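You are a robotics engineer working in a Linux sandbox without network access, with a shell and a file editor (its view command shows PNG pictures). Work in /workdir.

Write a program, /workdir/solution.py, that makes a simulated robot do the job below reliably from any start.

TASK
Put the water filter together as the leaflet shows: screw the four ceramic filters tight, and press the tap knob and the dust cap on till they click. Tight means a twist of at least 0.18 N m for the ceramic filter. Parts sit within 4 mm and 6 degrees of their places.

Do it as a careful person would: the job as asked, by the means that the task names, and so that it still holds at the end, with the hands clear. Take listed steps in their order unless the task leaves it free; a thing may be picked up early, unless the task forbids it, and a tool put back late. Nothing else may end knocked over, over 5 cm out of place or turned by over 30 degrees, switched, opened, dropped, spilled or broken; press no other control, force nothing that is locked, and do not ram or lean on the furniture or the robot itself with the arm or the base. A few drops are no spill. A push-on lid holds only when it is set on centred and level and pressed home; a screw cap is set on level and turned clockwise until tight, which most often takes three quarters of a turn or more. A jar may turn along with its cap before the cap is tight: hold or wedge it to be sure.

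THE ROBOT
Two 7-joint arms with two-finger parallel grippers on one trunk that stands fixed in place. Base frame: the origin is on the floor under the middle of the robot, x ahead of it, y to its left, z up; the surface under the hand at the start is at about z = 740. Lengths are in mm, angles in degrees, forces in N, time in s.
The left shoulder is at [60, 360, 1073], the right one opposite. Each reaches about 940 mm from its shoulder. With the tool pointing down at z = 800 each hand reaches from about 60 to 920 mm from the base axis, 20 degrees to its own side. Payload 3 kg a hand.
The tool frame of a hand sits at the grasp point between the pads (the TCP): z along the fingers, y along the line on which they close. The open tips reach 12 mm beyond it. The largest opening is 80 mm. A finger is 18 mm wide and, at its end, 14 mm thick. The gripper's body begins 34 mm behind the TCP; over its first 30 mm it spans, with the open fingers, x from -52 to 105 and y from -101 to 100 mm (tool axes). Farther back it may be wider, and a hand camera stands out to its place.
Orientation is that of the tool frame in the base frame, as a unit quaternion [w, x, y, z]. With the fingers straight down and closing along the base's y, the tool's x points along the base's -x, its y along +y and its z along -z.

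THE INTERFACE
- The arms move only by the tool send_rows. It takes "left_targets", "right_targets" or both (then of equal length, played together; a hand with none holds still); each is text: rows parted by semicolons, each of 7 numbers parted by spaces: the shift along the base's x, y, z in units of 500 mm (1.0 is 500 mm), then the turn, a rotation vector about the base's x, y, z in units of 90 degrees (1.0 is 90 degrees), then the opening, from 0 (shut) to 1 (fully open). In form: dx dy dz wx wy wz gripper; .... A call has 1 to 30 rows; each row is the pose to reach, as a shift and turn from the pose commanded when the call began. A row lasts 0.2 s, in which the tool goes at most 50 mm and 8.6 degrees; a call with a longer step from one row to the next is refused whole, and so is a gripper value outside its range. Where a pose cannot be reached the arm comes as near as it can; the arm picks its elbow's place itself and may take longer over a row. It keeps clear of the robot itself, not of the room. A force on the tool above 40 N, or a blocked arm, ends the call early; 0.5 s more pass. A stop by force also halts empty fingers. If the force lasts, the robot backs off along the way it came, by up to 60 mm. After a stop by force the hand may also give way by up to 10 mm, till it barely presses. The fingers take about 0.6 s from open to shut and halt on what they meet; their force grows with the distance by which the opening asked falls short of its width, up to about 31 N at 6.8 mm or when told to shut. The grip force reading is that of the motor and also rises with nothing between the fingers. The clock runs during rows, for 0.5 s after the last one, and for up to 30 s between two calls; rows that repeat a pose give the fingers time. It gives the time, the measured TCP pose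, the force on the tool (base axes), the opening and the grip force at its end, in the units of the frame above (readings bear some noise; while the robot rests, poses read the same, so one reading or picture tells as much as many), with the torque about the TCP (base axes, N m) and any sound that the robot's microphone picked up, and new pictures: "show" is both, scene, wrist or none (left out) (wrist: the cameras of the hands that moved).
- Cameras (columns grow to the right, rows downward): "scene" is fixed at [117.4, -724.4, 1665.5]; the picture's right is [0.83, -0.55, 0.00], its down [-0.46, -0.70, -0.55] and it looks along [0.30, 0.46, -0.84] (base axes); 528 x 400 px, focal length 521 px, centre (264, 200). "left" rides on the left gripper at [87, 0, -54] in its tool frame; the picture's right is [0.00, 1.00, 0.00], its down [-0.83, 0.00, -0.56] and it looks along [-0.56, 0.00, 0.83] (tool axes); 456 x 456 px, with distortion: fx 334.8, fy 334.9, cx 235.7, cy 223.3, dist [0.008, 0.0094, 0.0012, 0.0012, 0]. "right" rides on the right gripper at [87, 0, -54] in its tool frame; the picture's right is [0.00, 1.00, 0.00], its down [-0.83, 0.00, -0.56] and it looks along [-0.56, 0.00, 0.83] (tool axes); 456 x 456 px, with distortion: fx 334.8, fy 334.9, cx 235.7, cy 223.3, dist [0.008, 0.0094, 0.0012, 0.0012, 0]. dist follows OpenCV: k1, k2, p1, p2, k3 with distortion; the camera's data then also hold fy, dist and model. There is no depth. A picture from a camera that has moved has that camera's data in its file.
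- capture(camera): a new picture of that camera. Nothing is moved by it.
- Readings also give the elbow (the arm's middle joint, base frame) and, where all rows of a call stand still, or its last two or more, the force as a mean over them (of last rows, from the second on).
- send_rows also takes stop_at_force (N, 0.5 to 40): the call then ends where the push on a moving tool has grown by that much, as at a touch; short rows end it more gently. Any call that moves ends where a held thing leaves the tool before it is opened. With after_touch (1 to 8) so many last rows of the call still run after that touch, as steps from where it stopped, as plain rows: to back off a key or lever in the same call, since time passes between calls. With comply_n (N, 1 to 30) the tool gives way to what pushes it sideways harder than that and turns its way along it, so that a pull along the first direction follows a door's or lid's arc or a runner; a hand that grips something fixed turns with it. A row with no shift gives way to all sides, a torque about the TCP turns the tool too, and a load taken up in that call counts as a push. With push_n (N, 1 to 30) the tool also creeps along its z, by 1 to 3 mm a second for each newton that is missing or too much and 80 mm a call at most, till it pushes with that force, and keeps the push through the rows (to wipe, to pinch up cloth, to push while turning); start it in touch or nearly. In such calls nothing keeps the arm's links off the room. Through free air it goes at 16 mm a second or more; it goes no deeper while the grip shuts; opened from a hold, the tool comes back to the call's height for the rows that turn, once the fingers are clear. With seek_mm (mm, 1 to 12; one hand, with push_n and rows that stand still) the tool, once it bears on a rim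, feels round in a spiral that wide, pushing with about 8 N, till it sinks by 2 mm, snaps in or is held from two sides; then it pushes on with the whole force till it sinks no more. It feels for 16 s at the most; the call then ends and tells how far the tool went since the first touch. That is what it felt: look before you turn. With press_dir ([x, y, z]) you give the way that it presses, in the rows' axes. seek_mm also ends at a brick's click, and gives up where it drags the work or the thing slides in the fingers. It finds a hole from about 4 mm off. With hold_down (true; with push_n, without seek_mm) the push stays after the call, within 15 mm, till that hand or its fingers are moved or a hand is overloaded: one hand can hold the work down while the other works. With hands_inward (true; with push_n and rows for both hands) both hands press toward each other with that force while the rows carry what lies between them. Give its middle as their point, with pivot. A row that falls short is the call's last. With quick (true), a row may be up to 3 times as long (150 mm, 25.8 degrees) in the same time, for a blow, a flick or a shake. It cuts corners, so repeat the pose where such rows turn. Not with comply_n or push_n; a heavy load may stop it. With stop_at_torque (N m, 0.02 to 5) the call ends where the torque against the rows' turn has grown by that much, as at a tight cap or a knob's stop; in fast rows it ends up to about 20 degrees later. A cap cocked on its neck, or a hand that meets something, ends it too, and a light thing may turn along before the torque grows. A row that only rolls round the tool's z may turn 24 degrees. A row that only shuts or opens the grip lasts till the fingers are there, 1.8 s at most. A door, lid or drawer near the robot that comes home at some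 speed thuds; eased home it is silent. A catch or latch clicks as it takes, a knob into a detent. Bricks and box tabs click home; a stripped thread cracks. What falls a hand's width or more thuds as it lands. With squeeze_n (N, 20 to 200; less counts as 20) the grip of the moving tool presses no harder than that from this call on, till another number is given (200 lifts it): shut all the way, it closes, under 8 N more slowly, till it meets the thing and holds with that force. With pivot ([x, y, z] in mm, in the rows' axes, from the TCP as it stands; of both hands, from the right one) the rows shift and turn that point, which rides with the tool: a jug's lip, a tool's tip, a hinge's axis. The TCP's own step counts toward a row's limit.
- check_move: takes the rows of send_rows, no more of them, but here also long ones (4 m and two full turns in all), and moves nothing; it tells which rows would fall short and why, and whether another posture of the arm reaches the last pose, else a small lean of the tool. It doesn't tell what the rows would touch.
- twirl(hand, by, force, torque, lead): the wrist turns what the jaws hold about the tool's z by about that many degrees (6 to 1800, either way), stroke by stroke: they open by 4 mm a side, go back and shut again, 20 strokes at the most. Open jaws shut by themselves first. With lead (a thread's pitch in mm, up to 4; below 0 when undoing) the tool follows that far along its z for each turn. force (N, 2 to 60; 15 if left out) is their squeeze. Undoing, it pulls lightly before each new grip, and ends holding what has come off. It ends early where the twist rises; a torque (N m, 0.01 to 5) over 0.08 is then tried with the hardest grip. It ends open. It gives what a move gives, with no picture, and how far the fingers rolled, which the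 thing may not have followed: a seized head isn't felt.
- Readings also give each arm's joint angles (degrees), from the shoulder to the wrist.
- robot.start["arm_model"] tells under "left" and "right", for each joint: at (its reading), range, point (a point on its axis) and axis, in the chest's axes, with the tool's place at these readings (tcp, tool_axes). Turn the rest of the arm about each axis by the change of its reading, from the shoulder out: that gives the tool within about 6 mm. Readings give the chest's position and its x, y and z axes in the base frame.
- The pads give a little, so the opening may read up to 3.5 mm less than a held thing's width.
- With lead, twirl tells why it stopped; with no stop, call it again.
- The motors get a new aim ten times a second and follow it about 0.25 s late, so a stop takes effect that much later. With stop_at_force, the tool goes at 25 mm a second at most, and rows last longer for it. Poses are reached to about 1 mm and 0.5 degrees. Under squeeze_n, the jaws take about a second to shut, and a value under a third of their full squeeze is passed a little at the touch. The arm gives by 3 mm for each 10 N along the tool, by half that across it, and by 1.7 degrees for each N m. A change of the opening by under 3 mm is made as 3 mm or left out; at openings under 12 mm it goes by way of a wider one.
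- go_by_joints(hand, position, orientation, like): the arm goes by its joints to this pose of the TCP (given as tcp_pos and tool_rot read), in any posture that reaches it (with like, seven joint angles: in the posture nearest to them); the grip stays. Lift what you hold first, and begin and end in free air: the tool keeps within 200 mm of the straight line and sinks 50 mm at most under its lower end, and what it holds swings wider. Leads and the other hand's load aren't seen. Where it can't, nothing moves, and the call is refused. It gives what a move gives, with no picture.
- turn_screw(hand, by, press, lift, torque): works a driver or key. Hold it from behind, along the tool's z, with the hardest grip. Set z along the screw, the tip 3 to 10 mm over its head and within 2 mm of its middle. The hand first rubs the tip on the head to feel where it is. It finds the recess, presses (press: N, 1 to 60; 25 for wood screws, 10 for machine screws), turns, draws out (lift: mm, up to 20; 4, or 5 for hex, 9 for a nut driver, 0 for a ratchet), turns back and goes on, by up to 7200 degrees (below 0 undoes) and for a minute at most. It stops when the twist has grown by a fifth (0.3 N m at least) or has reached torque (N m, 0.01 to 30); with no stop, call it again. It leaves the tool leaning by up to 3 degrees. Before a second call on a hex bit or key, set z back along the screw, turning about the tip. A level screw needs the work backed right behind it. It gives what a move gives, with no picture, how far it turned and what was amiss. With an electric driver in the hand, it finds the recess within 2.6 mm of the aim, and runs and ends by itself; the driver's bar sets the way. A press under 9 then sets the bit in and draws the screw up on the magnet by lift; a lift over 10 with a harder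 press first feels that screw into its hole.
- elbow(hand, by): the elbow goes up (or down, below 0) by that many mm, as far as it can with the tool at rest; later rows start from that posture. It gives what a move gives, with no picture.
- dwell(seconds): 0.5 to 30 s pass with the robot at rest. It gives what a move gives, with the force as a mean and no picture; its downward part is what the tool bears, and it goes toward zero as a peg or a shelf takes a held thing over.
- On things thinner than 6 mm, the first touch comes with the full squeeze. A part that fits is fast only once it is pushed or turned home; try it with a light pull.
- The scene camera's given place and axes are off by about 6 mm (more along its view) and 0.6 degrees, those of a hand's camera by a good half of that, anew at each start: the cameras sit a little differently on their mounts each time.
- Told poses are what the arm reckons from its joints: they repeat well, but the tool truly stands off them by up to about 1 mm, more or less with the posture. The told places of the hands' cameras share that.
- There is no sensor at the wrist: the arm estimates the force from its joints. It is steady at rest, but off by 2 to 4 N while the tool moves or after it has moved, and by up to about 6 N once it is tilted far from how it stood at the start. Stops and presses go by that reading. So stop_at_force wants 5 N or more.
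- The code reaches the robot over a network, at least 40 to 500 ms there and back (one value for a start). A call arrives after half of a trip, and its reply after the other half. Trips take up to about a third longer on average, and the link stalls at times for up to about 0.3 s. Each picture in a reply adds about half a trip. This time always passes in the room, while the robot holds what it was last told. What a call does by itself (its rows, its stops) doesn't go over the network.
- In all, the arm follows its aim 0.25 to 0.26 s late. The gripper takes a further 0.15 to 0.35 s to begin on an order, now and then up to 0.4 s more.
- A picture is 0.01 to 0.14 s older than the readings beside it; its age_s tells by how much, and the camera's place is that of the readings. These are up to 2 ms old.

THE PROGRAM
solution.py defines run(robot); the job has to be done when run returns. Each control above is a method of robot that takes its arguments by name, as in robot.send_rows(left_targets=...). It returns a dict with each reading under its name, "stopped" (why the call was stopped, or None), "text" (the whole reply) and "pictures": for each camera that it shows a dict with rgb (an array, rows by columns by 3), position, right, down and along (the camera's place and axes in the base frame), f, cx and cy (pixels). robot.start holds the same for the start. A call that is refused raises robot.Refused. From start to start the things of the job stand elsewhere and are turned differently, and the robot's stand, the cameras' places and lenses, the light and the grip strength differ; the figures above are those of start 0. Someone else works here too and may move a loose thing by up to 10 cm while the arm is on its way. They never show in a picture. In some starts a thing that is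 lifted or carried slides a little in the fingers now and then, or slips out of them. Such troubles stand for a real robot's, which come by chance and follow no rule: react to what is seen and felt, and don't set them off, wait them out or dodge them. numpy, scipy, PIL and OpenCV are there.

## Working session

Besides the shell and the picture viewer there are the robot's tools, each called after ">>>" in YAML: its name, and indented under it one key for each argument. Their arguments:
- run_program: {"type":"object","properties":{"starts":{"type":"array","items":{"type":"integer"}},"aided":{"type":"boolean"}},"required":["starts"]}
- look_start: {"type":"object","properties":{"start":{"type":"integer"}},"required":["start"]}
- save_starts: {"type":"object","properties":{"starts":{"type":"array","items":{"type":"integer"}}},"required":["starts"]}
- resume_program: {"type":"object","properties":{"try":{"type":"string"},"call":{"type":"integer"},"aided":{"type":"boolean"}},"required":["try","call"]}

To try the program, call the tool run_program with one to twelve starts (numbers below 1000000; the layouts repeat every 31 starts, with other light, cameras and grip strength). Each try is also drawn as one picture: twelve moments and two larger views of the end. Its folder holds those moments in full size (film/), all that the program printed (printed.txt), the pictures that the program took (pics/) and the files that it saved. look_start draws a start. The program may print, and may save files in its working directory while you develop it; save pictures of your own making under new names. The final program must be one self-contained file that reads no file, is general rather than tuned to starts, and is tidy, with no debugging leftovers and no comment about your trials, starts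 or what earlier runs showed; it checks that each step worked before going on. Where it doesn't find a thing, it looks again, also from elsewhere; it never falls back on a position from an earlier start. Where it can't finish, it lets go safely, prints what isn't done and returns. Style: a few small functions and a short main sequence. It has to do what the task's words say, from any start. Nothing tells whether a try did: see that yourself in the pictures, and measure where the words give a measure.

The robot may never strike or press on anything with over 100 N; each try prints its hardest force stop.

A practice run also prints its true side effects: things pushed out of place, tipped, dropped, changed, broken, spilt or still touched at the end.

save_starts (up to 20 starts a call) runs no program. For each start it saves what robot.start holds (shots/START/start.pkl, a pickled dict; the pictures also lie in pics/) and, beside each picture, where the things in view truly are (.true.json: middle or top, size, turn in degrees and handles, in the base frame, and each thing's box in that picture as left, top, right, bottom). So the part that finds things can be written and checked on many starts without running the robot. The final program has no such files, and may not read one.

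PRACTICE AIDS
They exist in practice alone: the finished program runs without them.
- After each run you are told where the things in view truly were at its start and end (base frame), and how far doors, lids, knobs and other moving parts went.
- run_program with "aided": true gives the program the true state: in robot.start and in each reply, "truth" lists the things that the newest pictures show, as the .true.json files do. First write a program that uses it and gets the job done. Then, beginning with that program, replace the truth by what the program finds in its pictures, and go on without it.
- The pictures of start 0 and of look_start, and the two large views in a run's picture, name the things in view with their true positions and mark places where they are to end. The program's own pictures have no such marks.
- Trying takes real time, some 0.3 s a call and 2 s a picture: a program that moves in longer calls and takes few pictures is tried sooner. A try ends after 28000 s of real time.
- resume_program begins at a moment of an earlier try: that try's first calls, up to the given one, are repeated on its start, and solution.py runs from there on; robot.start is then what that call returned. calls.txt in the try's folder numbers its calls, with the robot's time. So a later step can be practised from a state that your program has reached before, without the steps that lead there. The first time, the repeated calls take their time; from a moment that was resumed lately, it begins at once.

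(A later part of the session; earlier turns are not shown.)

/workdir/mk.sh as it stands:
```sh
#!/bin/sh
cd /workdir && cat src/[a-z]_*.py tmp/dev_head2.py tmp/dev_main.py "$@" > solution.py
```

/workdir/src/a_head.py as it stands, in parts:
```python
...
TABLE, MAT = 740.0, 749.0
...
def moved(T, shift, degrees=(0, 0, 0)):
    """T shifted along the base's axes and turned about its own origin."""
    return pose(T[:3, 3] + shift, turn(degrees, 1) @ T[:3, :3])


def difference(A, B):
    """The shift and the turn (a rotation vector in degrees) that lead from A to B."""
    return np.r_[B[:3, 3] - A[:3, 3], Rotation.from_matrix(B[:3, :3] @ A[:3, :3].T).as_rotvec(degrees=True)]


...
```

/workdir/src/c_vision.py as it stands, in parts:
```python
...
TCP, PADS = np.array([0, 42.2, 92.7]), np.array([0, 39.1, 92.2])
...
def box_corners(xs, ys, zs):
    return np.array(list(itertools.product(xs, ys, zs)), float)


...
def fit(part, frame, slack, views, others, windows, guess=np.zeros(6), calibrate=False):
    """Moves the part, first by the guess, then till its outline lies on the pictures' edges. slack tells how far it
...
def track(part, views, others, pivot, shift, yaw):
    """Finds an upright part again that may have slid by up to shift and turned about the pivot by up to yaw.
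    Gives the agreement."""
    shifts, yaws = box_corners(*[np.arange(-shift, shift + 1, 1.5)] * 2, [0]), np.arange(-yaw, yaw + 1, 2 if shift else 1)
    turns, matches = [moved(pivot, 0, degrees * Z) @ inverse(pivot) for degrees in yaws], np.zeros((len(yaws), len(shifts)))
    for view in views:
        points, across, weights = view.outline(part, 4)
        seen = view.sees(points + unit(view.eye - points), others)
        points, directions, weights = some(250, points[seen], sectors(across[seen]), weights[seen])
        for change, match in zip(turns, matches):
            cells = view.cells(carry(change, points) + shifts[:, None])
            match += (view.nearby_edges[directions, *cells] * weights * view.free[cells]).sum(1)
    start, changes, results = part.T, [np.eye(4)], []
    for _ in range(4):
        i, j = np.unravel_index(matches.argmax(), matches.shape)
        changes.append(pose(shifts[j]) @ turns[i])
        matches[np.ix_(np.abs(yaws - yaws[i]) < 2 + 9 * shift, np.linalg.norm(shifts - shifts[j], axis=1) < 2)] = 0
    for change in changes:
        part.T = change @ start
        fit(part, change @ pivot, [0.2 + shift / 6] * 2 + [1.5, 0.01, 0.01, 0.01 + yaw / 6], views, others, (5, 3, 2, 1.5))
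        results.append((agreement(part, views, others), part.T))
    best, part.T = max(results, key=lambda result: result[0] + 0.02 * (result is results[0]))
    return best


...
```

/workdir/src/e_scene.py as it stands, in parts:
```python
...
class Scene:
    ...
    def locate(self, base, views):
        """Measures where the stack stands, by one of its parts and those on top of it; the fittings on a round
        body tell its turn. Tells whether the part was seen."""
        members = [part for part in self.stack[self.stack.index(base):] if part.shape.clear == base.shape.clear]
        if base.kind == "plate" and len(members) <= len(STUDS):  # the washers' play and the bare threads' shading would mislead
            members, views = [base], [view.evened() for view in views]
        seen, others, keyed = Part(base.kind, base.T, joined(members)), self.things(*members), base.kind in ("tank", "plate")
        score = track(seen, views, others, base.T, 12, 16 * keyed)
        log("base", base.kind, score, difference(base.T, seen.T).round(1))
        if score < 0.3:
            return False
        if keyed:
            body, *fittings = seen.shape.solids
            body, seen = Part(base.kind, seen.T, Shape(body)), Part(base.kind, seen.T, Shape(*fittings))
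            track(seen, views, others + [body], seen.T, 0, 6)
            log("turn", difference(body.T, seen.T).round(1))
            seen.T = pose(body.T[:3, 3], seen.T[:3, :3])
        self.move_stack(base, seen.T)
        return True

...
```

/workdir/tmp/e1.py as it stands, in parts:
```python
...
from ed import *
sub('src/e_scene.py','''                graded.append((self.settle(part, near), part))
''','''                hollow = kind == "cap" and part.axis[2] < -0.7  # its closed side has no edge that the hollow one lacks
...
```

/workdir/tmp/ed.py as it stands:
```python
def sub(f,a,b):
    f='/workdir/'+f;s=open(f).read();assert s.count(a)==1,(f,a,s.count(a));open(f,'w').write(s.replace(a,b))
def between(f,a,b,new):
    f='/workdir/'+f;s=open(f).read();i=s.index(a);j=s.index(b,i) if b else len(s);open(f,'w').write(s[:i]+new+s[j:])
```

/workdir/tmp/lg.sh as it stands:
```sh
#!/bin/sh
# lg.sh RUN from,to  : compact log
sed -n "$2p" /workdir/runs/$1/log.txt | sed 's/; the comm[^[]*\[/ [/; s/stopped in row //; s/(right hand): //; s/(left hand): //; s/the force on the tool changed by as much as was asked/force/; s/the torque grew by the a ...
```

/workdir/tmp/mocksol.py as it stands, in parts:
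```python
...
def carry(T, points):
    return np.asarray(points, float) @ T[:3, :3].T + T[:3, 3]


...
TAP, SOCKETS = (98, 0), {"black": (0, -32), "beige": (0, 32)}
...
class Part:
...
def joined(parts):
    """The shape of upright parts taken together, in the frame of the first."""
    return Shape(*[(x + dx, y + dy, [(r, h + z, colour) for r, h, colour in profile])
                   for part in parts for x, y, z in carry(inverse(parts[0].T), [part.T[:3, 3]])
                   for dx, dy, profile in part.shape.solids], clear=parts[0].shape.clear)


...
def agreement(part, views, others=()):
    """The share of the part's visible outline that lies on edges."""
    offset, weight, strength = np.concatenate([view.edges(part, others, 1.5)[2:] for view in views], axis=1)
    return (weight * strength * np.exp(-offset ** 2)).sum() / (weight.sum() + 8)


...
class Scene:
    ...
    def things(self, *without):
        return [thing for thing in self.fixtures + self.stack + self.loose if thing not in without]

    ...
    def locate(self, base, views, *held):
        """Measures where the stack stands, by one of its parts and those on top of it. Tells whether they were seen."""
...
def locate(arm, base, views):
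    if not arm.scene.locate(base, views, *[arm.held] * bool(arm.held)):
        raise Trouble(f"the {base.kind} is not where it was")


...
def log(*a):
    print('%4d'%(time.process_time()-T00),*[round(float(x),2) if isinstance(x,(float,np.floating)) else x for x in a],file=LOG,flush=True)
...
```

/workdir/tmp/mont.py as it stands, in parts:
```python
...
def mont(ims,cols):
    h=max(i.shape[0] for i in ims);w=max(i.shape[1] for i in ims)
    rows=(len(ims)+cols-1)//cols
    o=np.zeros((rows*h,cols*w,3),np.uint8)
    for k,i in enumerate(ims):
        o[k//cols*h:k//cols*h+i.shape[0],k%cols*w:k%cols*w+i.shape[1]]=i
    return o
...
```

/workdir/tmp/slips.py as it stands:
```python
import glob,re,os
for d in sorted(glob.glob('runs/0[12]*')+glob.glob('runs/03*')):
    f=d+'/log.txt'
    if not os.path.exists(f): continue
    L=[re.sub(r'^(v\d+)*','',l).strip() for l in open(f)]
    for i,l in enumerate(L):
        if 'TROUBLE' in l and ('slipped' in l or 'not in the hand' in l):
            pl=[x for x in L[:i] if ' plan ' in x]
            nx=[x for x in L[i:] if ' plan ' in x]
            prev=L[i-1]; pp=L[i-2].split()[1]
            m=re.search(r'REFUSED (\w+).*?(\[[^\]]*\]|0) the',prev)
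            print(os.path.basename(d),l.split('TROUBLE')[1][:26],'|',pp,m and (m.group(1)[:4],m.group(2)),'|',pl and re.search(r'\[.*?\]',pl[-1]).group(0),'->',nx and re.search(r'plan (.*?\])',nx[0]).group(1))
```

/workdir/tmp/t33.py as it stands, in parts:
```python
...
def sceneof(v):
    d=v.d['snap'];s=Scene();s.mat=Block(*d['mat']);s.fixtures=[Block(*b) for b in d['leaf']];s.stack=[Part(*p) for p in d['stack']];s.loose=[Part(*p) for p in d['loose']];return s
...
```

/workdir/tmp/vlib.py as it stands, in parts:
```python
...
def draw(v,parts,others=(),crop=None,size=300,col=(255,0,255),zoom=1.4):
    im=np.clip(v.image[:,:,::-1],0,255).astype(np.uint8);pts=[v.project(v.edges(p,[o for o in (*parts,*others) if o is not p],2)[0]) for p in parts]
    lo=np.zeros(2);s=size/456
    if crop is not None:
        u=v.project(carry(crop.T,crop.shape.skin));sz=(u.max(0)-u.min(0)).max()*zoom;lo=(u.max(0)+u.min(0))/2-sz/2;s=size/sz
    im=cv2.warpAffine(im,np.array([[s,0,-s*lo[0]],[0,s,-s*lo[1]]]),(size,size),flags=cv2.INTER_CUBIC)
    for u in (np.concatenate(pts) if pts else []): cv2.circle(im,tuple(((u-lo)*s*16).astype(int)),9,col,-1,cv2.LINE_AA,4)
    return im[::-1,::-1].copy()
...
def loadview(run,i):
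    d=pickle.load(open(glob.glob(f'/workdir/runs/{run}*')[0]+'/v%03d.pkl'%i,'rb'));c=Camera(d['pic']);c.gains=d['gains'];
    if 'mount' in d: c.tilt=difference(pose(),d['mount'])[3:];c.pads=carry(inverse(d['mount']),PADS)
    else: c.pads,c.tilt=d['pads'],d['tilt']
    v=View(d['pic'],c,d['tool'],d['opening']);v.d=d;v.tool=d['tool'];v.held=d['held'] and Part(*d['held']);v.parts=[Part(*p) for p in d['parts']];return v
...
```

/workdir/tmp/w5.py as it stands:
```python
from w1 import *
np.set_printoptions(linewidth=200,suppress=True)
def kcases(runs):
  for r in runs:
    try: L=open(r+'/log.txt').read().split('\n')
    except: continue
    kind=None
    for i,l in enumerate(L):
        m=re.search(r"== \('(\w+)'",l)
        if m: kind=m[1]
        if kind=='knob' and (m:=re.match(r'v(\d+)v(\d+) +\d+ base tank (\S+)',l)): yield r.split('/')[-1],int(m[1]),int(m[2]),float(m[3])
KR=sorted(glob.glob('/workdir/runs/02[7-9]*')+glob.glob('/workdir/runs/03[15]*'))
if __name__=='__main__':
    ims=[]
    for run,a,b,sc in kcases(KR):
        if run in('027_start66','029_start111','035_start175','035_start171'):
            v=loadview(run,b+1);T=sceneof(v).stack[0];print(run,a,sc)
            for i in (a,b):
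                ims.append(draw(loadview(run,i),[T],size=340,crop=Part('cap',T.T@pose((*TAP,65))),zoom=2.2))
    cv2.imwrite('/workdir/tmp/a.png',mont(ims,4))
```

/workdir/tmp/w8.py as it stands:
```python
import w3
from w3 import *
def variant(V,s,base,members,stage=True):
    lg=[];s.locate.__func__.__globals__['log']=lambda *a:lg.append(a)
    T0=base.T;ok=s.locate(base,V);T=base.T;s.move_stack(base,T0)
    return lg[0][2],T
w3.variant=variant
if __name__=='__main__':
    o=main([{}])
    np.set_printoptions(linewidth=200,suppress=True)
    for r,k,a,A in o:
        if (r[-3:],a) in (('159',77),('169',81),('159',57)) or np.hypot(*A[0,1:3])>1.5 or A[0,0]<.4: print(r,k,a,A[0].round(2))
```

```bash
cd /workdir; python tmp/slips.py | tail -60 | cut -c1-170; sed -n '196,202p' runs/035_start171/calls.txt | cut -c1-330
```

```text
016_start34  the washer slipped | TROUBLE ('go_b', '[598.0, 249.0, 1014.0]') | [583. 209. 753.] -> washer [608. 214. 753.]
016_start34  the washer is not in the  | gripped None | [579. 251. 753.] -> washer [578. 252. 753.]
016_start34  the washer slipped | put ('go_b', '[620.0, 250.0, 920.0]') | [578. 252. 753.] -> washer [617. 249. 753.]
017_start34  the black slipped | put ('go_b', '[479.0, 150.0, 1066.0]') | [479. 150. 789.] -> black [472. 161. 789.]
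017_start34  the black slipped | gripped ('send', '0') | [480. 148. 789.] -> black [476. 149. 789.]
017_start34  the black slipped | gripped ('send', '0') | [476. 149. 789.] -> black [477. 150. 789.]
017_start34  the washer slipped | put ('go_b', '[619.0, -12.0, 1002.0]') | [ 533. -502.  744.] -> washer [ 515. -421.  753.]
017_start34  the filter slipped | TROUBLE ('go_b', '[559.0, -150.0, 875.0]') | [625.  -9. 946.] -> filter [ 515. -266.  768.]
018_start32  the filter is not in the  | gripped None | [561. -42. 768.] -> filter [ 460. -190.  789.]
022_start64  the washer slipped | put ('go_b', '[560.0, -42.0, 1003.0]') | [ 602. -435.  753.] -> washer [ 600. -210.  753.]
022_start68  the black slipped | gripped ('send', '0') | [ 299. -109.  789.] -> black [ 300. -110.  789.]
022_start68  the filter is not in the  | gripped None | [520. 250. 789.] -> filter [ 575. -251.  769.]
022_start68  the filter slipped | put ('go_b', '[519.0, 252.0, 1069.0]') | [520. 250. 789.] -> filter [541. 259. 789.]
022_start68  the filter slipped | gripped ('send', '0') | [521. 250. 789.] -> filter [520. 250. 789.]
025_start40  the plate is not in the h | gripped None | [596. 263. 770.] -> plate [540. 268. 770.]
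025_start40  the plug is not in the ha | gripped None | [394. 571. 757.] -> plug [520. 250. 766.]
025_start40  the plug is not in the ha | gripped None | [520. 250. 766.] -> plug [602. 251. 767.]
025_start40  the plug is not in the ha | gripped None | [602. 251. 767.] -> plug [519. 249. 767.]
025_start40  the plug is not in the ha | gripped None | [519. 249. 767.] -> plug [519. 248. 767.]
025_start40  the plug is not in the ha | gripped None | [519. 248. 767.] -> plug [519. 250. 767.]
025_start40  the plug slipped | grasp ('send', '0') | [519. 248. 767.] -> plug [519. 250. 767.]
025_start40  the plug is not in the ha | gripped None | [519. 250. 767.] -> plug [600. 249. 767.]
025_start40  the plug slipped | gripped ('send', '0') | [600. 249. 767.] -> []
025_start64  the clear slipped | put ('go_b', '[517.0, -16.0, 1089.0]') | [675. 423. 796.] -> clear [683. 251. 798.]
025_start64  the plug is not in the ha | gripped None | [394. 492. 758.] -> plug [520. 230. 766.]
025_start64  the plug is not in the ha | gripped None | [520. 230. 766.] -> plug [520. 231. 767.]
025_start64  the plug is not in the ha | gripped None | [601. 243. 767.] -> plug [561. 289. 767.]
025_start64  the plug is not in the ha | gripped None | [561. 289. 767.] -> plug [520. 231. 767.]
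025_start64  the plug is not in the ha | gripped None | [520. 231. 767.] -> plug [460. 189. 767.]
025_start64  the plug is not in the ha | gripped None | [460. 189. 767.] -> plug [519. 231. 767.]
025_start64  the plug is not in the ha | gripped None | [519. 231. 767.] -> []
025_start66  the plug is not in the ha | gripped None | [275. 426. 767.] -> plug [519. 230. 767.]
025_start66  the plug is not in the ha | gripped None | [519. 230. 767.] -> plug [519. 229. 767.]
025_start66  the plug is not in the ha | gripped None | [519. 229. 767.] -> plug [520. 231. 767.]
025_start66  the plug is not in the ha | gripped None | [520. 231. 767.] -> plug [520. 231. 767.]
025_start66  the plug slipped | grasp ('send', '0') | [520. 231. 767.] -> plug [520. 231. 767.]
025_start66  the plug is not in the ha | gripped None | [520. 231. 767.] -> plug [559. 290. 767.]
025_start66  the plug is not in the ha | gripped None | [559. 290. 767.] -> plug [519. 230. 767.]
025_start66  the plug is not in the ha | gripped None | [519. 230. 767.] -> []
026_start67  the plate is not in the h | gripped None | [628. 208. 761.] -> plate [500. 211. 770.]
027_start66  the filter slipped | gripped ('send', '0') | [ 578. -351.  768.] -> filter [ 418. -228.  768.]
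027_start67  the plate is not in the h | gripped None | [628. 208. 761.] -> plate [500. 210. 770.]
027_start68  the clear slipped | TROUBLE ('go_b', '[511.0, -119.0, 1101.0]') | [ 499. -231.  798.] -> clear [ 413. -168.  798.]
028_start50  the knob slipped | put ('go_b', '[432.0, -111.0, 1009.0]') | [ 462. -365.  762.] -> knob [ 552. -143.  761.]
028_start92  the black slipped | put ('go_b', '[583.0, -172.0, 987.0]') | [ 660. -210.  789.] -> knob [ 599. -129.  762.]
029_start101  the knob is not in the ha | gripped None | [267. -95. 762.] -> knob [305. 132. 762.]
029_start114  the filter slipped | gripped ('send', '0') | [ 440. -330.  789.] -> filter [ 298. -262.  768.]
029_start93  the lid slipped | put ('go_b', '[486.0, -20.0, 1085.0]') | [308. 423. 763.] -> lid [502. 207. 763.]
031_start128  the beige slipped | put ('go_b', '[273.0, -321.0, 977.0]') | [ 273. -324.  789.] -> beige [ 259. -312.  789.]
031_start128  the beige slipped | gripped ('send', '0') | [ 259. -312.  789.] -> beige [ 193. -303.  760.]
031_start129  the filter slipped | put ('go_b', '[519.0, -190.0, 1070.0]') | [ 520. -190.  789.] -> filter [ 536. -191.  789.]
031_start135  the black slipped | gripped ('send', '0') | [ 275. -350.  789.] -> black [ 269. -340.  789.]
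031_start135  the plate slipped | put ('go_b', '[490.0, -79.0, 958.0]') | [514. 110. 769.] -> plate [548.  64. 769.]
031_start135  the filter slipped | gripped ('send', '0') | [ 553. -202.  768.] -> filter [ 536. -203.  768.]
031_start137  the filter slipped | gripped ('send', '0') | [ 460. -270.  789.] -> filter [ 458. -268.  789.]
034_start139  the cap slipped | gripped ('go_b', '[388.0, 184.0, 905.0]') | [ 600. -150.  776.] -> cup [ 551. -125.  763.]
035_start159  the filter slipped | put ('go_b', '[459.0, -370.0, 980.0]') | [ 460. -370.  789.] -> filter [ 254. -115.  768.]
035_start159  the filter slipped | put ('go_b', '[380.0, -209.0, 1069.0]') | [ 380. -210.  789.] -> filter [ 369. -149.  768.]
035_start169  the washer slipped | base ('send', '0') | [ 320. -412.  744.] -> washer [470.  32. 896.]
035_start171  the black slipped | gripped ('send', '0') | [316.  42. 789.] -> black [255. -23. 780.]
196 362.1 s capture
197 366.2 s send_rows
198 366.3 s capture
199 370.4 s send_rows
200 372.0 s send_rows
201 373.8 s send_rows
202 375.0 s send_rows
```

```bash
cd /workdir; for r in 031_start135 035_start159 035_start172 035_start175; do for n in $(grep -n "did not get hold" runs/$r/log.txt | grep TROUBLE | cut -d: -f1); do echo "-- $r"; ./tmp/lg.sh $r $((n-8)),$n 170 | grep -v "==" ; done; done
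```

```text
-- 031_start135
 209 base plate 0.54 [-0.2 -0.3  0.4  0.  -0.  -0. ]
 209 down [-0.  -0.6 -1.1 -0.  -0.  -0.1] 3.5
v96v97 209 inspect washer 0.84 [-0.3 -1.6 -0.1  0.  -0.   0. ]
 211 plan washer [ 281. -500.  753.] 10.61 8.87 right 24.0 [ -2.  -1. -30. 157.  -1.  47.   0.]
v98 212 look washer 0.79 0.79 [-0.8  1.7  0.2  0.   0.  -0. ]
v99 212 look washer 0.8 0.78 [ 0.1  0.2 -0.3  0.  -0.   0. ]
 212   call 365 {} | 3 the held thing left the tool [] [-0.7, 1.6, 1.4] [ 283.8 -500.3  763.3]
 212 TROUBLE the fingers did not get hold of the washer
-- 031_start135
 319 base lid 0.78 [0.  0.  0.2 0.  0.  0. ]
 319 down [-0.4 -0.4  0.7 -0.4 -0.3  0.2] 5.5
v192v193 319 inspect cup 0.85 [-0.3 -0.1 -0.1 -0.   0.   0. ]
 320 plan plug [381. 353. 767.] 5.13 4.11 left 24.0 [  7.   3.  -2. 147.  -6.  53.  -8.]
v194 321 look plug 0.87 0.87 [ 2.1 -0.9  0.  -0.   0.  -0. ]
v195 321 look plug 0.86 0.87 [ 0.   0.3 -0.2  0.  -0.  -0.1]
 321   call 895 {} | 3 the held thing left the tool [] [-1.3, 0.1, 0.6] [386.7 351.6 784.6]
 321 TROUBLE the fingers did not get hold of the plug
-- 035_start159
 200 base plate 0.47 [-0.1  0.3  0.5  0.   0.   0. ]
 200 down [-0.5  0.3 -0.6  0.3 -0.1 -0.1] 4.5
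v90v91 201 inspect washer 0.87 [-0.9  0.8 -0.1 -0.   0.   0. ]
 203 plan washer [ 283. -512.  744.] 9.43 8.42 right 24.0 [ -5.   2. -30. 156.   3.  46.   0.]
v92 204 look washer 0.81 0.81 [-0.5 -0.9 -0.2 -0.   0.  -0. ]
v93 204 look washer 0.7 0.76 [-0.5  0.1 -1.   0.   0.  -0. ]
 204   call 369 {} | 3 the held thing left the tool [] [0.0, 1.0, 0.8] [ 285.3 -515.9  753.7]
 204 TROUBLE the fingers did not get hold of the washer
-- 035_start172
 128 base plate 0.48 [ 0.   0.  -0.1 -0.  -0.  -0. ]
 128 down [ 0.3 -0.4 -0.8  0.1 -0.1  0. ] 2.1
v55v56 129 inspect washer 0.85 [-0.3 -1.5 -0.1 -0.  -0.   0. ]
 130 plan washer [ 592. -161.  753.] 1.73 1.27 right 0.0 [ 12.  23.   8. 124.  -5.  34. -33.]
v57 131 look washer 0.81 0.81 [ 0.4 -0.5 -0.3 -0.   0.   0. ]
v58 131 look washer 0.86 0.84 [ 0.2  0.3 -0.8 -0.   0.   0. ]
 131   call 200 {} | 3 the held thing left the tool [] [2.2, -0.7, 3.3] [ 592.5 -161.7  761.4]
 131 TROUBLE the fingers did not get hold of the washer
-- 035_start175
 133 base plate 0.52 [-0.1  0.   0.2 -0.  -0.   0. ]
 133 down [-0.9 -0.  -0.5 -0.1 -0.  -0. ] 2.6
v57v58 133 inspect washer 0.89 [-0.  -0.9 -0.   0.  -0.  -0. ]
 134 plan washer [ 326. -485.  753.] 7.92 7.08 right 12.0 [  4.  -7. -29. 164. -12.  34.  -7.]
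v59 135 look washer 0.76 0.76 [-1.1 -0.1 -0.2 -0.  -0.  -0. ]
v60 135 look washer 0.8 0.8 [ 0.2  0.  -1.1  0.   0.  -0. ]
 135   call 215 {} | 3 the held thing left the tool [] [1.1, -0.4, -0.5] [ 326.6 -485.2  762.2]
 135 TROUBLE the fingers did not get hold of the washer
```

```bash
cd /workdir; for r in 031_start135 035_start159 035_start172 035_start175; do for n in $(grep -n "did not get hold" runs/$r/log.txt | grep TROUBLE | cut -d: -f1); do echo "-- $r"; ./tmp/lg.sh $r $((n+1)),$((n+8)) 170 | grep "plan\|gripped" ; done; done; cat tmp/dev_head2.py | head -60; grep -h "gripped 2[6-9]" runs/03[15]*/log.txt | awk '{print $3}' | sort | uniq -c | tr '\n' ' '
```

```text
-- 031_start135
 219 plan washer [ 281. -498.  753.] 11.17 9.2 right 24.0 [-10.  -1. -18. 158.  -7.  47.  -6.]
 219 gripped 28.2 29.8 [-0.2 -0.   0.4]
-- 031_start135
 327 plan plug [383. 352. 767.] 3.99 3.39 right 0.0 [ 57.  59.  16.  57. -15.  66.  -3.]
 328 gripped 22.4 33 [-0.  -0.   0.8]
-- 035_start159
 212 plan washer [ 282. -514.  744.] 9.58 8.75 right 24.0 [ -4.   2. -36. 157.  11.  45.   8.]
 212 gripped 28.1 29.8 [-0.5 -0.   1.3]
-- 035_start172
 140 plan washer [ 592. -162.  753.] 2.52 1.64 right 0.0 [ 30.  23.  -9. 123.   7.  34. -55.]
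 141 gripped 28.1 29.8 [-0.3  0.   1. ]
-- 035_start175
 148 plan washer [ 368. -125.  753.] 3.78 3.05 right 0.0 [  4.   1.  33. 159.  -1.  21. -31.]
 149 gripped 28.5 29.8 [ 0.4  0.  -0.1]


import pickle,time,os,hashlib,glob
LOG=open('log.txt','w');T00=time.process_time();W00=time.time()
def log(*a):
    print('%4d'%(time.process_time()-T00),*[round(float(x),2) if isinstance(x,(float,np.floating)) else x for x in a],file=LOG,flush=True)
np.set_printoptions(suppress=True,linewidth=170)
SHOTS=[];TRUTH=[];CALLS=[0];ARMS=[]
def snapshot(robot):
    s=ARMS[0].scene
    return dict(mat=(s.mat.T,s.mat.half),leaf=[(b.T,b.half) for b in s.fixtures],stack=[(p.kind,p.T) for p in s.stack],loose=[(p.kind,p.T) for p in s.loose],
        arms={a.side:dict(pads=a.camera.pads,tilt=a.camera.tilt,gains=a.camera.gains,asked=a.asked,held=a.held and (a.held.kind,a.held.T),grasp=a.grasp) for a in ARMS},
        start={k:v for k,v in robot.start.items() if k in('arm_model','chest position','chest axes')},calls=CALLS[0])
def restore(d,arms):
    s=arms[0].scene;s.mat=Block(*d['mat']);s.fixtures=[Block(*b) for b in d['leaf']];s.stack=[Part(*p) for p in d['stack']];s.loose=[Part(*p) for p in d['loose']]
    for a in arms:
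        e=d['arms'][a.side];a.camera.pads,a.camera.tilt,a.camera.gains,a.asked,a.grasp=e['pads'],e['tilt'],e['gains'],e['asked'],e['grasp'];a.held=e['held'] and Part(*e['held'])
def checkpoint(robot,name):
    pickle.dump(snapshot(robot),open('state_%d.pkl'%CALLS[0],'wb'));log('==',name,'wall',int(time.time()-W00),'call',CALLS[0])
def hook(robot):
    capture,oldview=robot.capture,Arm.view;got=[0]
    class Proxy:
        def __getattr__(s,k): return getattr(robot,k)
        def capture(s,**a): got[0]=capture(**a);return got[0]
    def view(self):
        self.robot=Proxy();v=oldview(self);c=got[0];p=c['pictures'][self.side];CALLS[0]+=1
        if 'truth' in c: TRUTH[:]=c['truth']
        pickle.dump(dict(side=self.side,pic=p,tool=self.tool,q=self.q,opening=self.opening,gains=self.camera.gains,pads=self.camera.pads,tilt=self.camera.tilt,truth=c.get('truth'),snap=snapshot(robot),
             held=self.held and (self.held.kind,self.tool@self.grasp),parts=[(t.kind,t.T) for t in (self.scene.stack+self.scene.loose if self.scene else [])]),open('v%03d.pkl'%len(SHOTS),'wb'))
        SHOTS.append(0);LOG.write('v%d'%(len(SHOTS)-1))
        return v
    Arm.view=view
    oldcheck=check_grasp
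    def check(arm,view):
        oldcheck(arm,view)
        t=[t for t in TRUTH if np.linalg.norm(t['centre']-arm.held.middle)<15]
        if t: log('     truth-est',(t[0]['centre']-arm.held.middle).round(1),'tilt',t[0]['tilt'],round(angle(arm.held.axis,Z)))
    globals()['check_grasp']=check
    old=Arm.call
    def call(self,control,**a):
        try: r=old(self,control,**a)
        except Trouble as e:
            log('  REFUSED',control,self.q.round().tolist(),'->',np.round(a.get('like',0)).tolist(),np.round(a.get('position',0)).tolist(),e);raise
        CALLS[0]+=1
        snd=[l for l in r['text'].split('\n') if l.startswith('heard')]
        if r['stopped'] or snd or control not in('send_rows','go_by_joints'): log('  call',CALLS[0],control,{k:v for k,v in a.items() if 'targets' not in k and k not in('position','like','orientation')},'|',(r['stopped'] or '')[:95],snd,r[self.side+'_contact_force'],self.tool[:3,3].round(1))
        self.last=r
        return r
    Arm.call=call
      1 27.4       1 27.5       2 27.7       6 27.8      10 28.1       4 28.2       1 28.4       7 28.5       3 28.6       4 28.7       1 28.8       1 29.4 
```

```bash
cd /workdir; export OMP_NUM_THREADS=1 OPENBLAS_NUM_THREADS=1; ./mk.sh; python -m pyflakes solution.py 2>/dev/null | head; cp solution.py tmp/mocksol.py; (timeout 400 python tmp/mocktest.py 22 2>&1 | tail -3 | cut -c1-300) & (cd tmp; timeout 400 python - <<'E'
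from w5 import *
for run,a,b,sc in kcases(KR):
    V=[loadview(run,i) for i in (a,b)];s=sceneof(V[0]);base=s.stack[0];T0=base.T
    if 'mount' in V[0].d: continue
    ok=s.locate(base,V);T1=base.T;g=[round(float(agreement(base,[v],s.things(base))),2) for v in V]
    # with the hover views
    L=open(f'/workdir/runs/{run}/log.txt').read();ks=[int(k) for k in re.findall(r'v(\d+) +\d+ grasp knob',L) if b<int(k)<=b+5][1:]
    W=[loadview(run,k) for k in ks]
    for w in W: w.covers=[w.held]
    ok2=s.locate(base,V+W)
    print(run[-6:],a,ok,g,ok2,[round(float(agreement(base,[v],s.things(base))),2) for v in W],((carry(base.T,(*TAP,84))-carry(T1,(*TAP,84)))@T1[:3,:3]).round(1),flush=True)
E
); wait
```

```text
art101 20 True [0.45, 0.53] True [0.0] [0. 0. 0.]
    arm.grasp, view.covers = inverse(arm.tool) @ part.T, [Part(part.kind, part.T)]
               ^^^^^^^^^^^
AttributeError: 'NoneType' object has no attribute 'covers' and no __dict__ for setting new attributes
art101 30 True [0.36, 0.48] True [0.41, 0.38] [-0.2  0.1 -0.2]
art105 20 True [0.71, 0.64] True [] [-0.1 -0.   0. ]
art105 27 True [0.61, 0.66] True [0.68, 0.63] [ 0.1 -0.   0.1]
art111 20 True [0.6, 0.64] True [0.53, 0.61] [-0.2  0.1 -0.1]
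art114 20 True [0.66, 0.69] True [0.53, 0.53] [ 0.3 -0.1 -0.1]
tart93 24 True [0.34, 0.42] False [0.19, 0.14] [0. 0. 0.]
art127 20 True [0.63, 0.71] True [0.65, 0.59] [-0.1 -0.  -0. ]
art128 20 True [0.64, 0.7] True [0.66, 0.64] [-0.5  0.1 -0.1]
art129 20 True [0.63, 0.63] True [] [-0.1  0.  -0.1]
art129 28 True [0.5, 0.55] True [0.51, 0.42] [ 0.  -0.1  0. ]
art130 20 True [0.68, 0.69] True [0.57, 0.52] [-0.6  0.  -0.3]
art135 24 True [0.58, 0.65] True [0.49, 0.3] [-0.1 -0.1 -0. ]
art137 28 True [0.38, 0.42] True [0.58, 0.52] [ 2.2 -0.8 -0.8]
art159 20 True [0.59, 0.65] True [0.4, 0.4] [-0.8  0.1 -0.8]
art169 24 True [0.54, 0.65] True [0.35, 0.38] [ 0.5 -0.1 -0. ]
art170 24 True [0.65, 0.74] True [0.07, 0.06] [-0.  0. -0.]
art170 37 True [0.67, 0.61] True [0.57, 0.52] [-0.1  0.   0.1]
art171 20 True [0.63, 0.06] False [0.07, 0.06] [0. 0. 0.]
art171 33 True [0.51, 0.54] True [0.64, 0.6] [-0.5  0.4  0.4]
art172 20 True [0.53, 0.62] True [0.51, 0.47] [-0.2 -0.   0. ]
art175 20 True [0.46, 0.51] True [0.54, 0.49] [0.1 0.1 0.2]
```

```bash
cd /workdir/tmp; export OMP_NUM_THREADS=1 OPENBLAS_NUM_THREADS=1; grep -n "def view" -A6 mocktest.py mock.py | head -20; cat > w10.py <<'E'
from w5 import *
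ims=[]
for run,a in (('031_start137',28),('029_start93',24),('029_start101',30)):
    V=[loadview(run,i) for i in (a,a+1)];s=sceneof(V[0]);base=s.stack[0];oth=s.things(base)
    print(run,[l for l in open(f'/workdir/runs/{run}/log.txt') if l.startswith(f'v{a}v')],V[0].camera.tilt.round(2),(V[0].camera.pads-PADS).round(1))
    p=Part('tank',base.T);print(track(p,V,oth,base.T,12,16),difference(base.T,p.T).round(1));T0=p.T
    rng=np.random.default_rng(0);R=[]
    for k in range(30):
        p=Part('tank',moved(base.T,rng.normal(size=3)*(3,3,1.5),(0,0,rng.normal()*1)))
        fit(p,p.T,[2.2,2.2,1.5,.01,.01,2.7],V,oth,(5,3,2,1.5));R.append((agreement(p,V,oth),p.T))
    R.sort(key=lambda r:-r[0])
    for sc,T in R[:3]: print(round(sc,2),difference(base.T,T).round(1)[[0,1,2,5]])
    ims+=[draw(V[1],[Part('tank',T)],oth,size=450) for T in (T0,R[0][1])]
cv2.imwrite('/workdir/tmp/a.png',mont(ims[::2]+ims[1::2],3))
E
python w10.py
```

```text
031_start137 ['v28v29 132 base tank 0.69 [-1.1  0.9 -2.1 -0.  -0.   0.2]\n'] [-0.57  0.18  0.01] [-1.  -4.8  6.7]
0.4016135782161104 [ 1.   0.2 -1.3  0.   0.   0.2]
0.66 [-1.2  0.9 -2.1  0.2]
0.66 [-1.2  0.9 -2.1  0.2]
0.66 [-1.1  0.9 -2.1  0.2]
029_start93 ['v24v25 108 base tank 0.47 [-1.6 -1.  -0.4 -0.  -0.  -0.1]\n'] [-0.29 -0.31  0.12] [-2.1 -2.4  3.3]
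0.3880920387748444 [-1.3 -2.   0.3  0.  -0.   0. ]
0.54 [-1.9  0.1 -0.9 -0.2]
0.5 [-1.8 -0.4 -0.5  0.7]
0.5 [-2.   0.5 -1.1 -0.1]
029_start101 ['v30v31 131 base tank 0.42 [-0.4 -0.3 -0.5  0.  -0.   0.2]\n'] [-0.43  0.09 -0.17] [-2.3 -4.   2.6]
0.4220959073838427 [-0.4 -0.3 -0.5  0.  -0.   0.2]
0.42 [-0.4 -0.3 -0.4  0.2]
0.42 [-0.  -0.8 -1.2  0.2]
0.42 [ 0.1 -1.  -1.2  0.3]
```

```bash
cd /workdir/tmp; export OMP_NUM_THREADS=1 OPENBLAS_NUM_THREADS=1; python - <<'E'
from ed import *
sub('src/c_vision.py','box_corners(*[np.arange(-shift, shift + 1, 1.5)] * 2, [0]), np.arange(-yaw, yaw + 1, 2 if shift else 1)\n    turns','box_corners(*[np.arange(-shift, shift + 1, 1.5)] * 2, (0, -1.5, 1.5)), np.arange(-yaw, yaw + 1, 2 if shift else 1)\n    turns')
sub('src/c_vision.py','np.linalg.norm(shifts - shifts[j], axis=1) < 2)','np.linalg.norm((shifts - shifts[j])[:, :2], axis=1) < 2)')
sub('src/e_scene.py','''        seen, others, keyed = Part(base.kind, base.T, joined(members)), self.things(*members), base.kind in ("tank", "plate")
        score = track(seen, views, others, base.T, 12, 16 * keyed)''','''        seen = Part(base.kind, moved(base.T, (MAT - self.stack[0].T[2, 3]) * Z), joined(members))
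        others, keyed = self.things(*members), base.kind in ("tank", "plate")
        score = track(seen, views, others, seen.T, 12, 16 * keyed)''')
E
cat > w11.py <<'E'
from w5 import *
for run,a,b,sc in kcases(KR):
    V=[loadview(run,i) for i in (a,b)];s=sceneof(V[0]);base=s.stack[0];T0=base.T
    if 'mount' in V[0].d: continue
    t0=time.time();ok=s.locate(base,V);T1=base.T;g=[round(float(agreement(base,[v],s.things(base))),2) for v in V];t0=time.time()-t0
    L=open(f'/workdir/runs/{run}/log.txt').read();ks=[int(k) for k in re.findall(r'v(\d+) +\d+ grasp knob',L) if b<int(k)<=b+5][1:]
    W=[loadview(run,k) for k in ks]
    for w in W: w.covers=[w.held]
    ok2=s.locate(base,V+W)
    print(run[-6:],a,ok,g,'z %.1f %.1f'%(T0[2,3]-MAT,T1[2,3]-MAT),ok2,[round(float(agreement(base,[v],s.things(base))),2) for v in W],((carry(base.T,(*TAP,84))-carry(T1,(*TAP,84)))@T1[:3,:3]).round(1),'%.1fs'%t0,flush=True)
E
python w11.py; grep -n "view" mocktest.py | head
```

```text
art101 20 True [0.52, 0.56] z -0.3 -0.1 True [0.0] [ 0.1 -0.   0.1] 2.2s
art101 30 True [0.35, 0.48] z -0.2 -0.6 True [0.41, 0.38] [-0.2  0.1 -0.2] 2.3s
art105 20 True [0.72, 0.64] z -0.8 -0.8 True [] [-0. -0. -0.] 2.1s
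art105 27 True [0.61, 0.66] z -0.8 -0.5 True [0.68, 0.63] [ 0.1 -0.   0.1] 2.4s
art111 20 True [0.61, 0.65] z -0.9 -1.4 True [0.57, 0.64] [-0.1  0.1 -0.1] 1.4s
art114 20 True [0.66, 0.69] z 0.3 -0.7 True [0.54, 0.53] [ 0.2 -0.1 -0.1] 1.3s
tart93 24 True [0.47, 0.57] z -0.3 -0.9 True [0.34, 0.3] [ 1.   0.2 -0.5] 1.1s
art127 20 True [0.62, 0.71] z -0.4 0.4 True [0.65, 0.59] [-0.1 -0.  -0.1] 1.8s
art128 20 True [0.64, 0.71] z -1.9 -1.4 True [0.66, 0.66] [-0.5  0.1 -0.2] 1.4s
art129 20 True [0.63, 0.63] z -0.3 -0.8 True [] [-0.1  0.  -0.1] 1.6s
art129 28 True [0.55, 0.58] z -0.8 -0.9 True [0.52, 0.42] [-0.1 -0.  -0.1] 2.9s
art130 20 True [0.66, 0.67] z -0.5 -1.9 True [0.61, 0.58] [-0.3 -0.  -0.1] 1.4s
art135 24 True [0.58, 0.65] z -0.3 -1.0 True [0.49, 0.3] [-0.1 -0.1 -0. ] 1.1s
art137 28 True [0.71, 0.58] z 0.2 -1.9 True [0.57, 0.52] [ 0.  0. -0.] 1.2s
art159 20 True [0.6, 0.65] z -0.8 -1.7 True [0.41, 0.41] [-0.8  0.1 -0.8] 1.4s
art169 24 True [0.53, 0.64] z -1.3 -1.7 True [0.36, 0.38] [ 0.5 -0.1 -0. ] 1.4s
art170 24 True [0.66, 0.74] z -1.1 -1.4 True [0.07, 0.07] [-0.  0. -0.] 1.8s
art170 37 True [0.67, 0.61] z 0.0 -1.5 True [0.58, 0.53] [-0.   0.   0.2] 1.8s
art171 20 True [0.66, 0.06] z -1.5 -0.3 False [0.07, 0.07] [0. 0. 0.] 1.5s
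art171 33 True [0.58, 0.59] z 0.0 0.3 True [0.65, 0.55] [-0.5  0.1  0.3] 1.5s
art172 20 True [0.54, 0.63] z -0.6 -1.3 True [0.52, 0.48] [-0.2 -0.   0. ] 1.6s
art175 20 True [0.59, 0.62] z -2.1 0.0 True [0.54, 0.49] [-0.4 -0.  -0.2] 1.4s
17:    G['survey']=survey;G['Arm'].view=lambda s:None;G['refine']=lambda *a,**k:.8;G['grade']=lambda *a,**k:.8;G['hook']=lambda r:None
```

```bash
cd /workdir; export OMP_NUM_THREADS=1 OPENBLAS_NUM_THREADS=1; sed -i "s/G\['Arm'\].view=lambda s:None;/G['Arm'].view=lambda s:type('V',(),{})();G['agreement']=lambda *a:.8;/" tmp/mocktest.py; ./mk.sh; cp solution.py tmp/mocksol.py; (timeout 500 python tmp/mocktest.py 22 2>&1 | tail -3 | cut -c1-300) & (cd tmp; python w8.py); wait
```

```text
only 15
The water filter is put together.
layout 22 353 calls 75 s
washer 61 {} score 0.55 min 0.36 mean [ 0.1  -0.19 -0.8   0.01] sd [0.61 0.55 0.68 0.46] worst [1.7 1.8 1.8 2. ]
filter 44 {} score 0.65 min 0.55 mean [ 0.09 -0.2  -0.54 -0.07] sd [0.49 0.49 0.45 0.41] worst [1.1 1.1 1.2 1.4]
029_start93 washer 67 [ 0.57 -1.07  1.42 -1.8  -0.3 ]
035_start159 washer 57 [ 0.5  -0.04 -0.24 -1.24  0.35]
035_start159 washer 77 [ 0.58  0.39 -0.52 -0.28 -0.23]
029_start93 washer 88 [ 0.36  1.45 -1.13 -0.11  0.08]
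031_start129 washer 82 [ 0.48 -1.62 -1.16 -1.25  0.06]
035_start169 washer 81 [ 0.63  0.33 -0.   -0.76 -0.32]
035_start170 washer 70 [ 0.61  1.09 -1.07 -0.54 -0.7 ]
035_start175 washer 55 [ 0.63  1.34  0.99 -0.69 -0.68]
```

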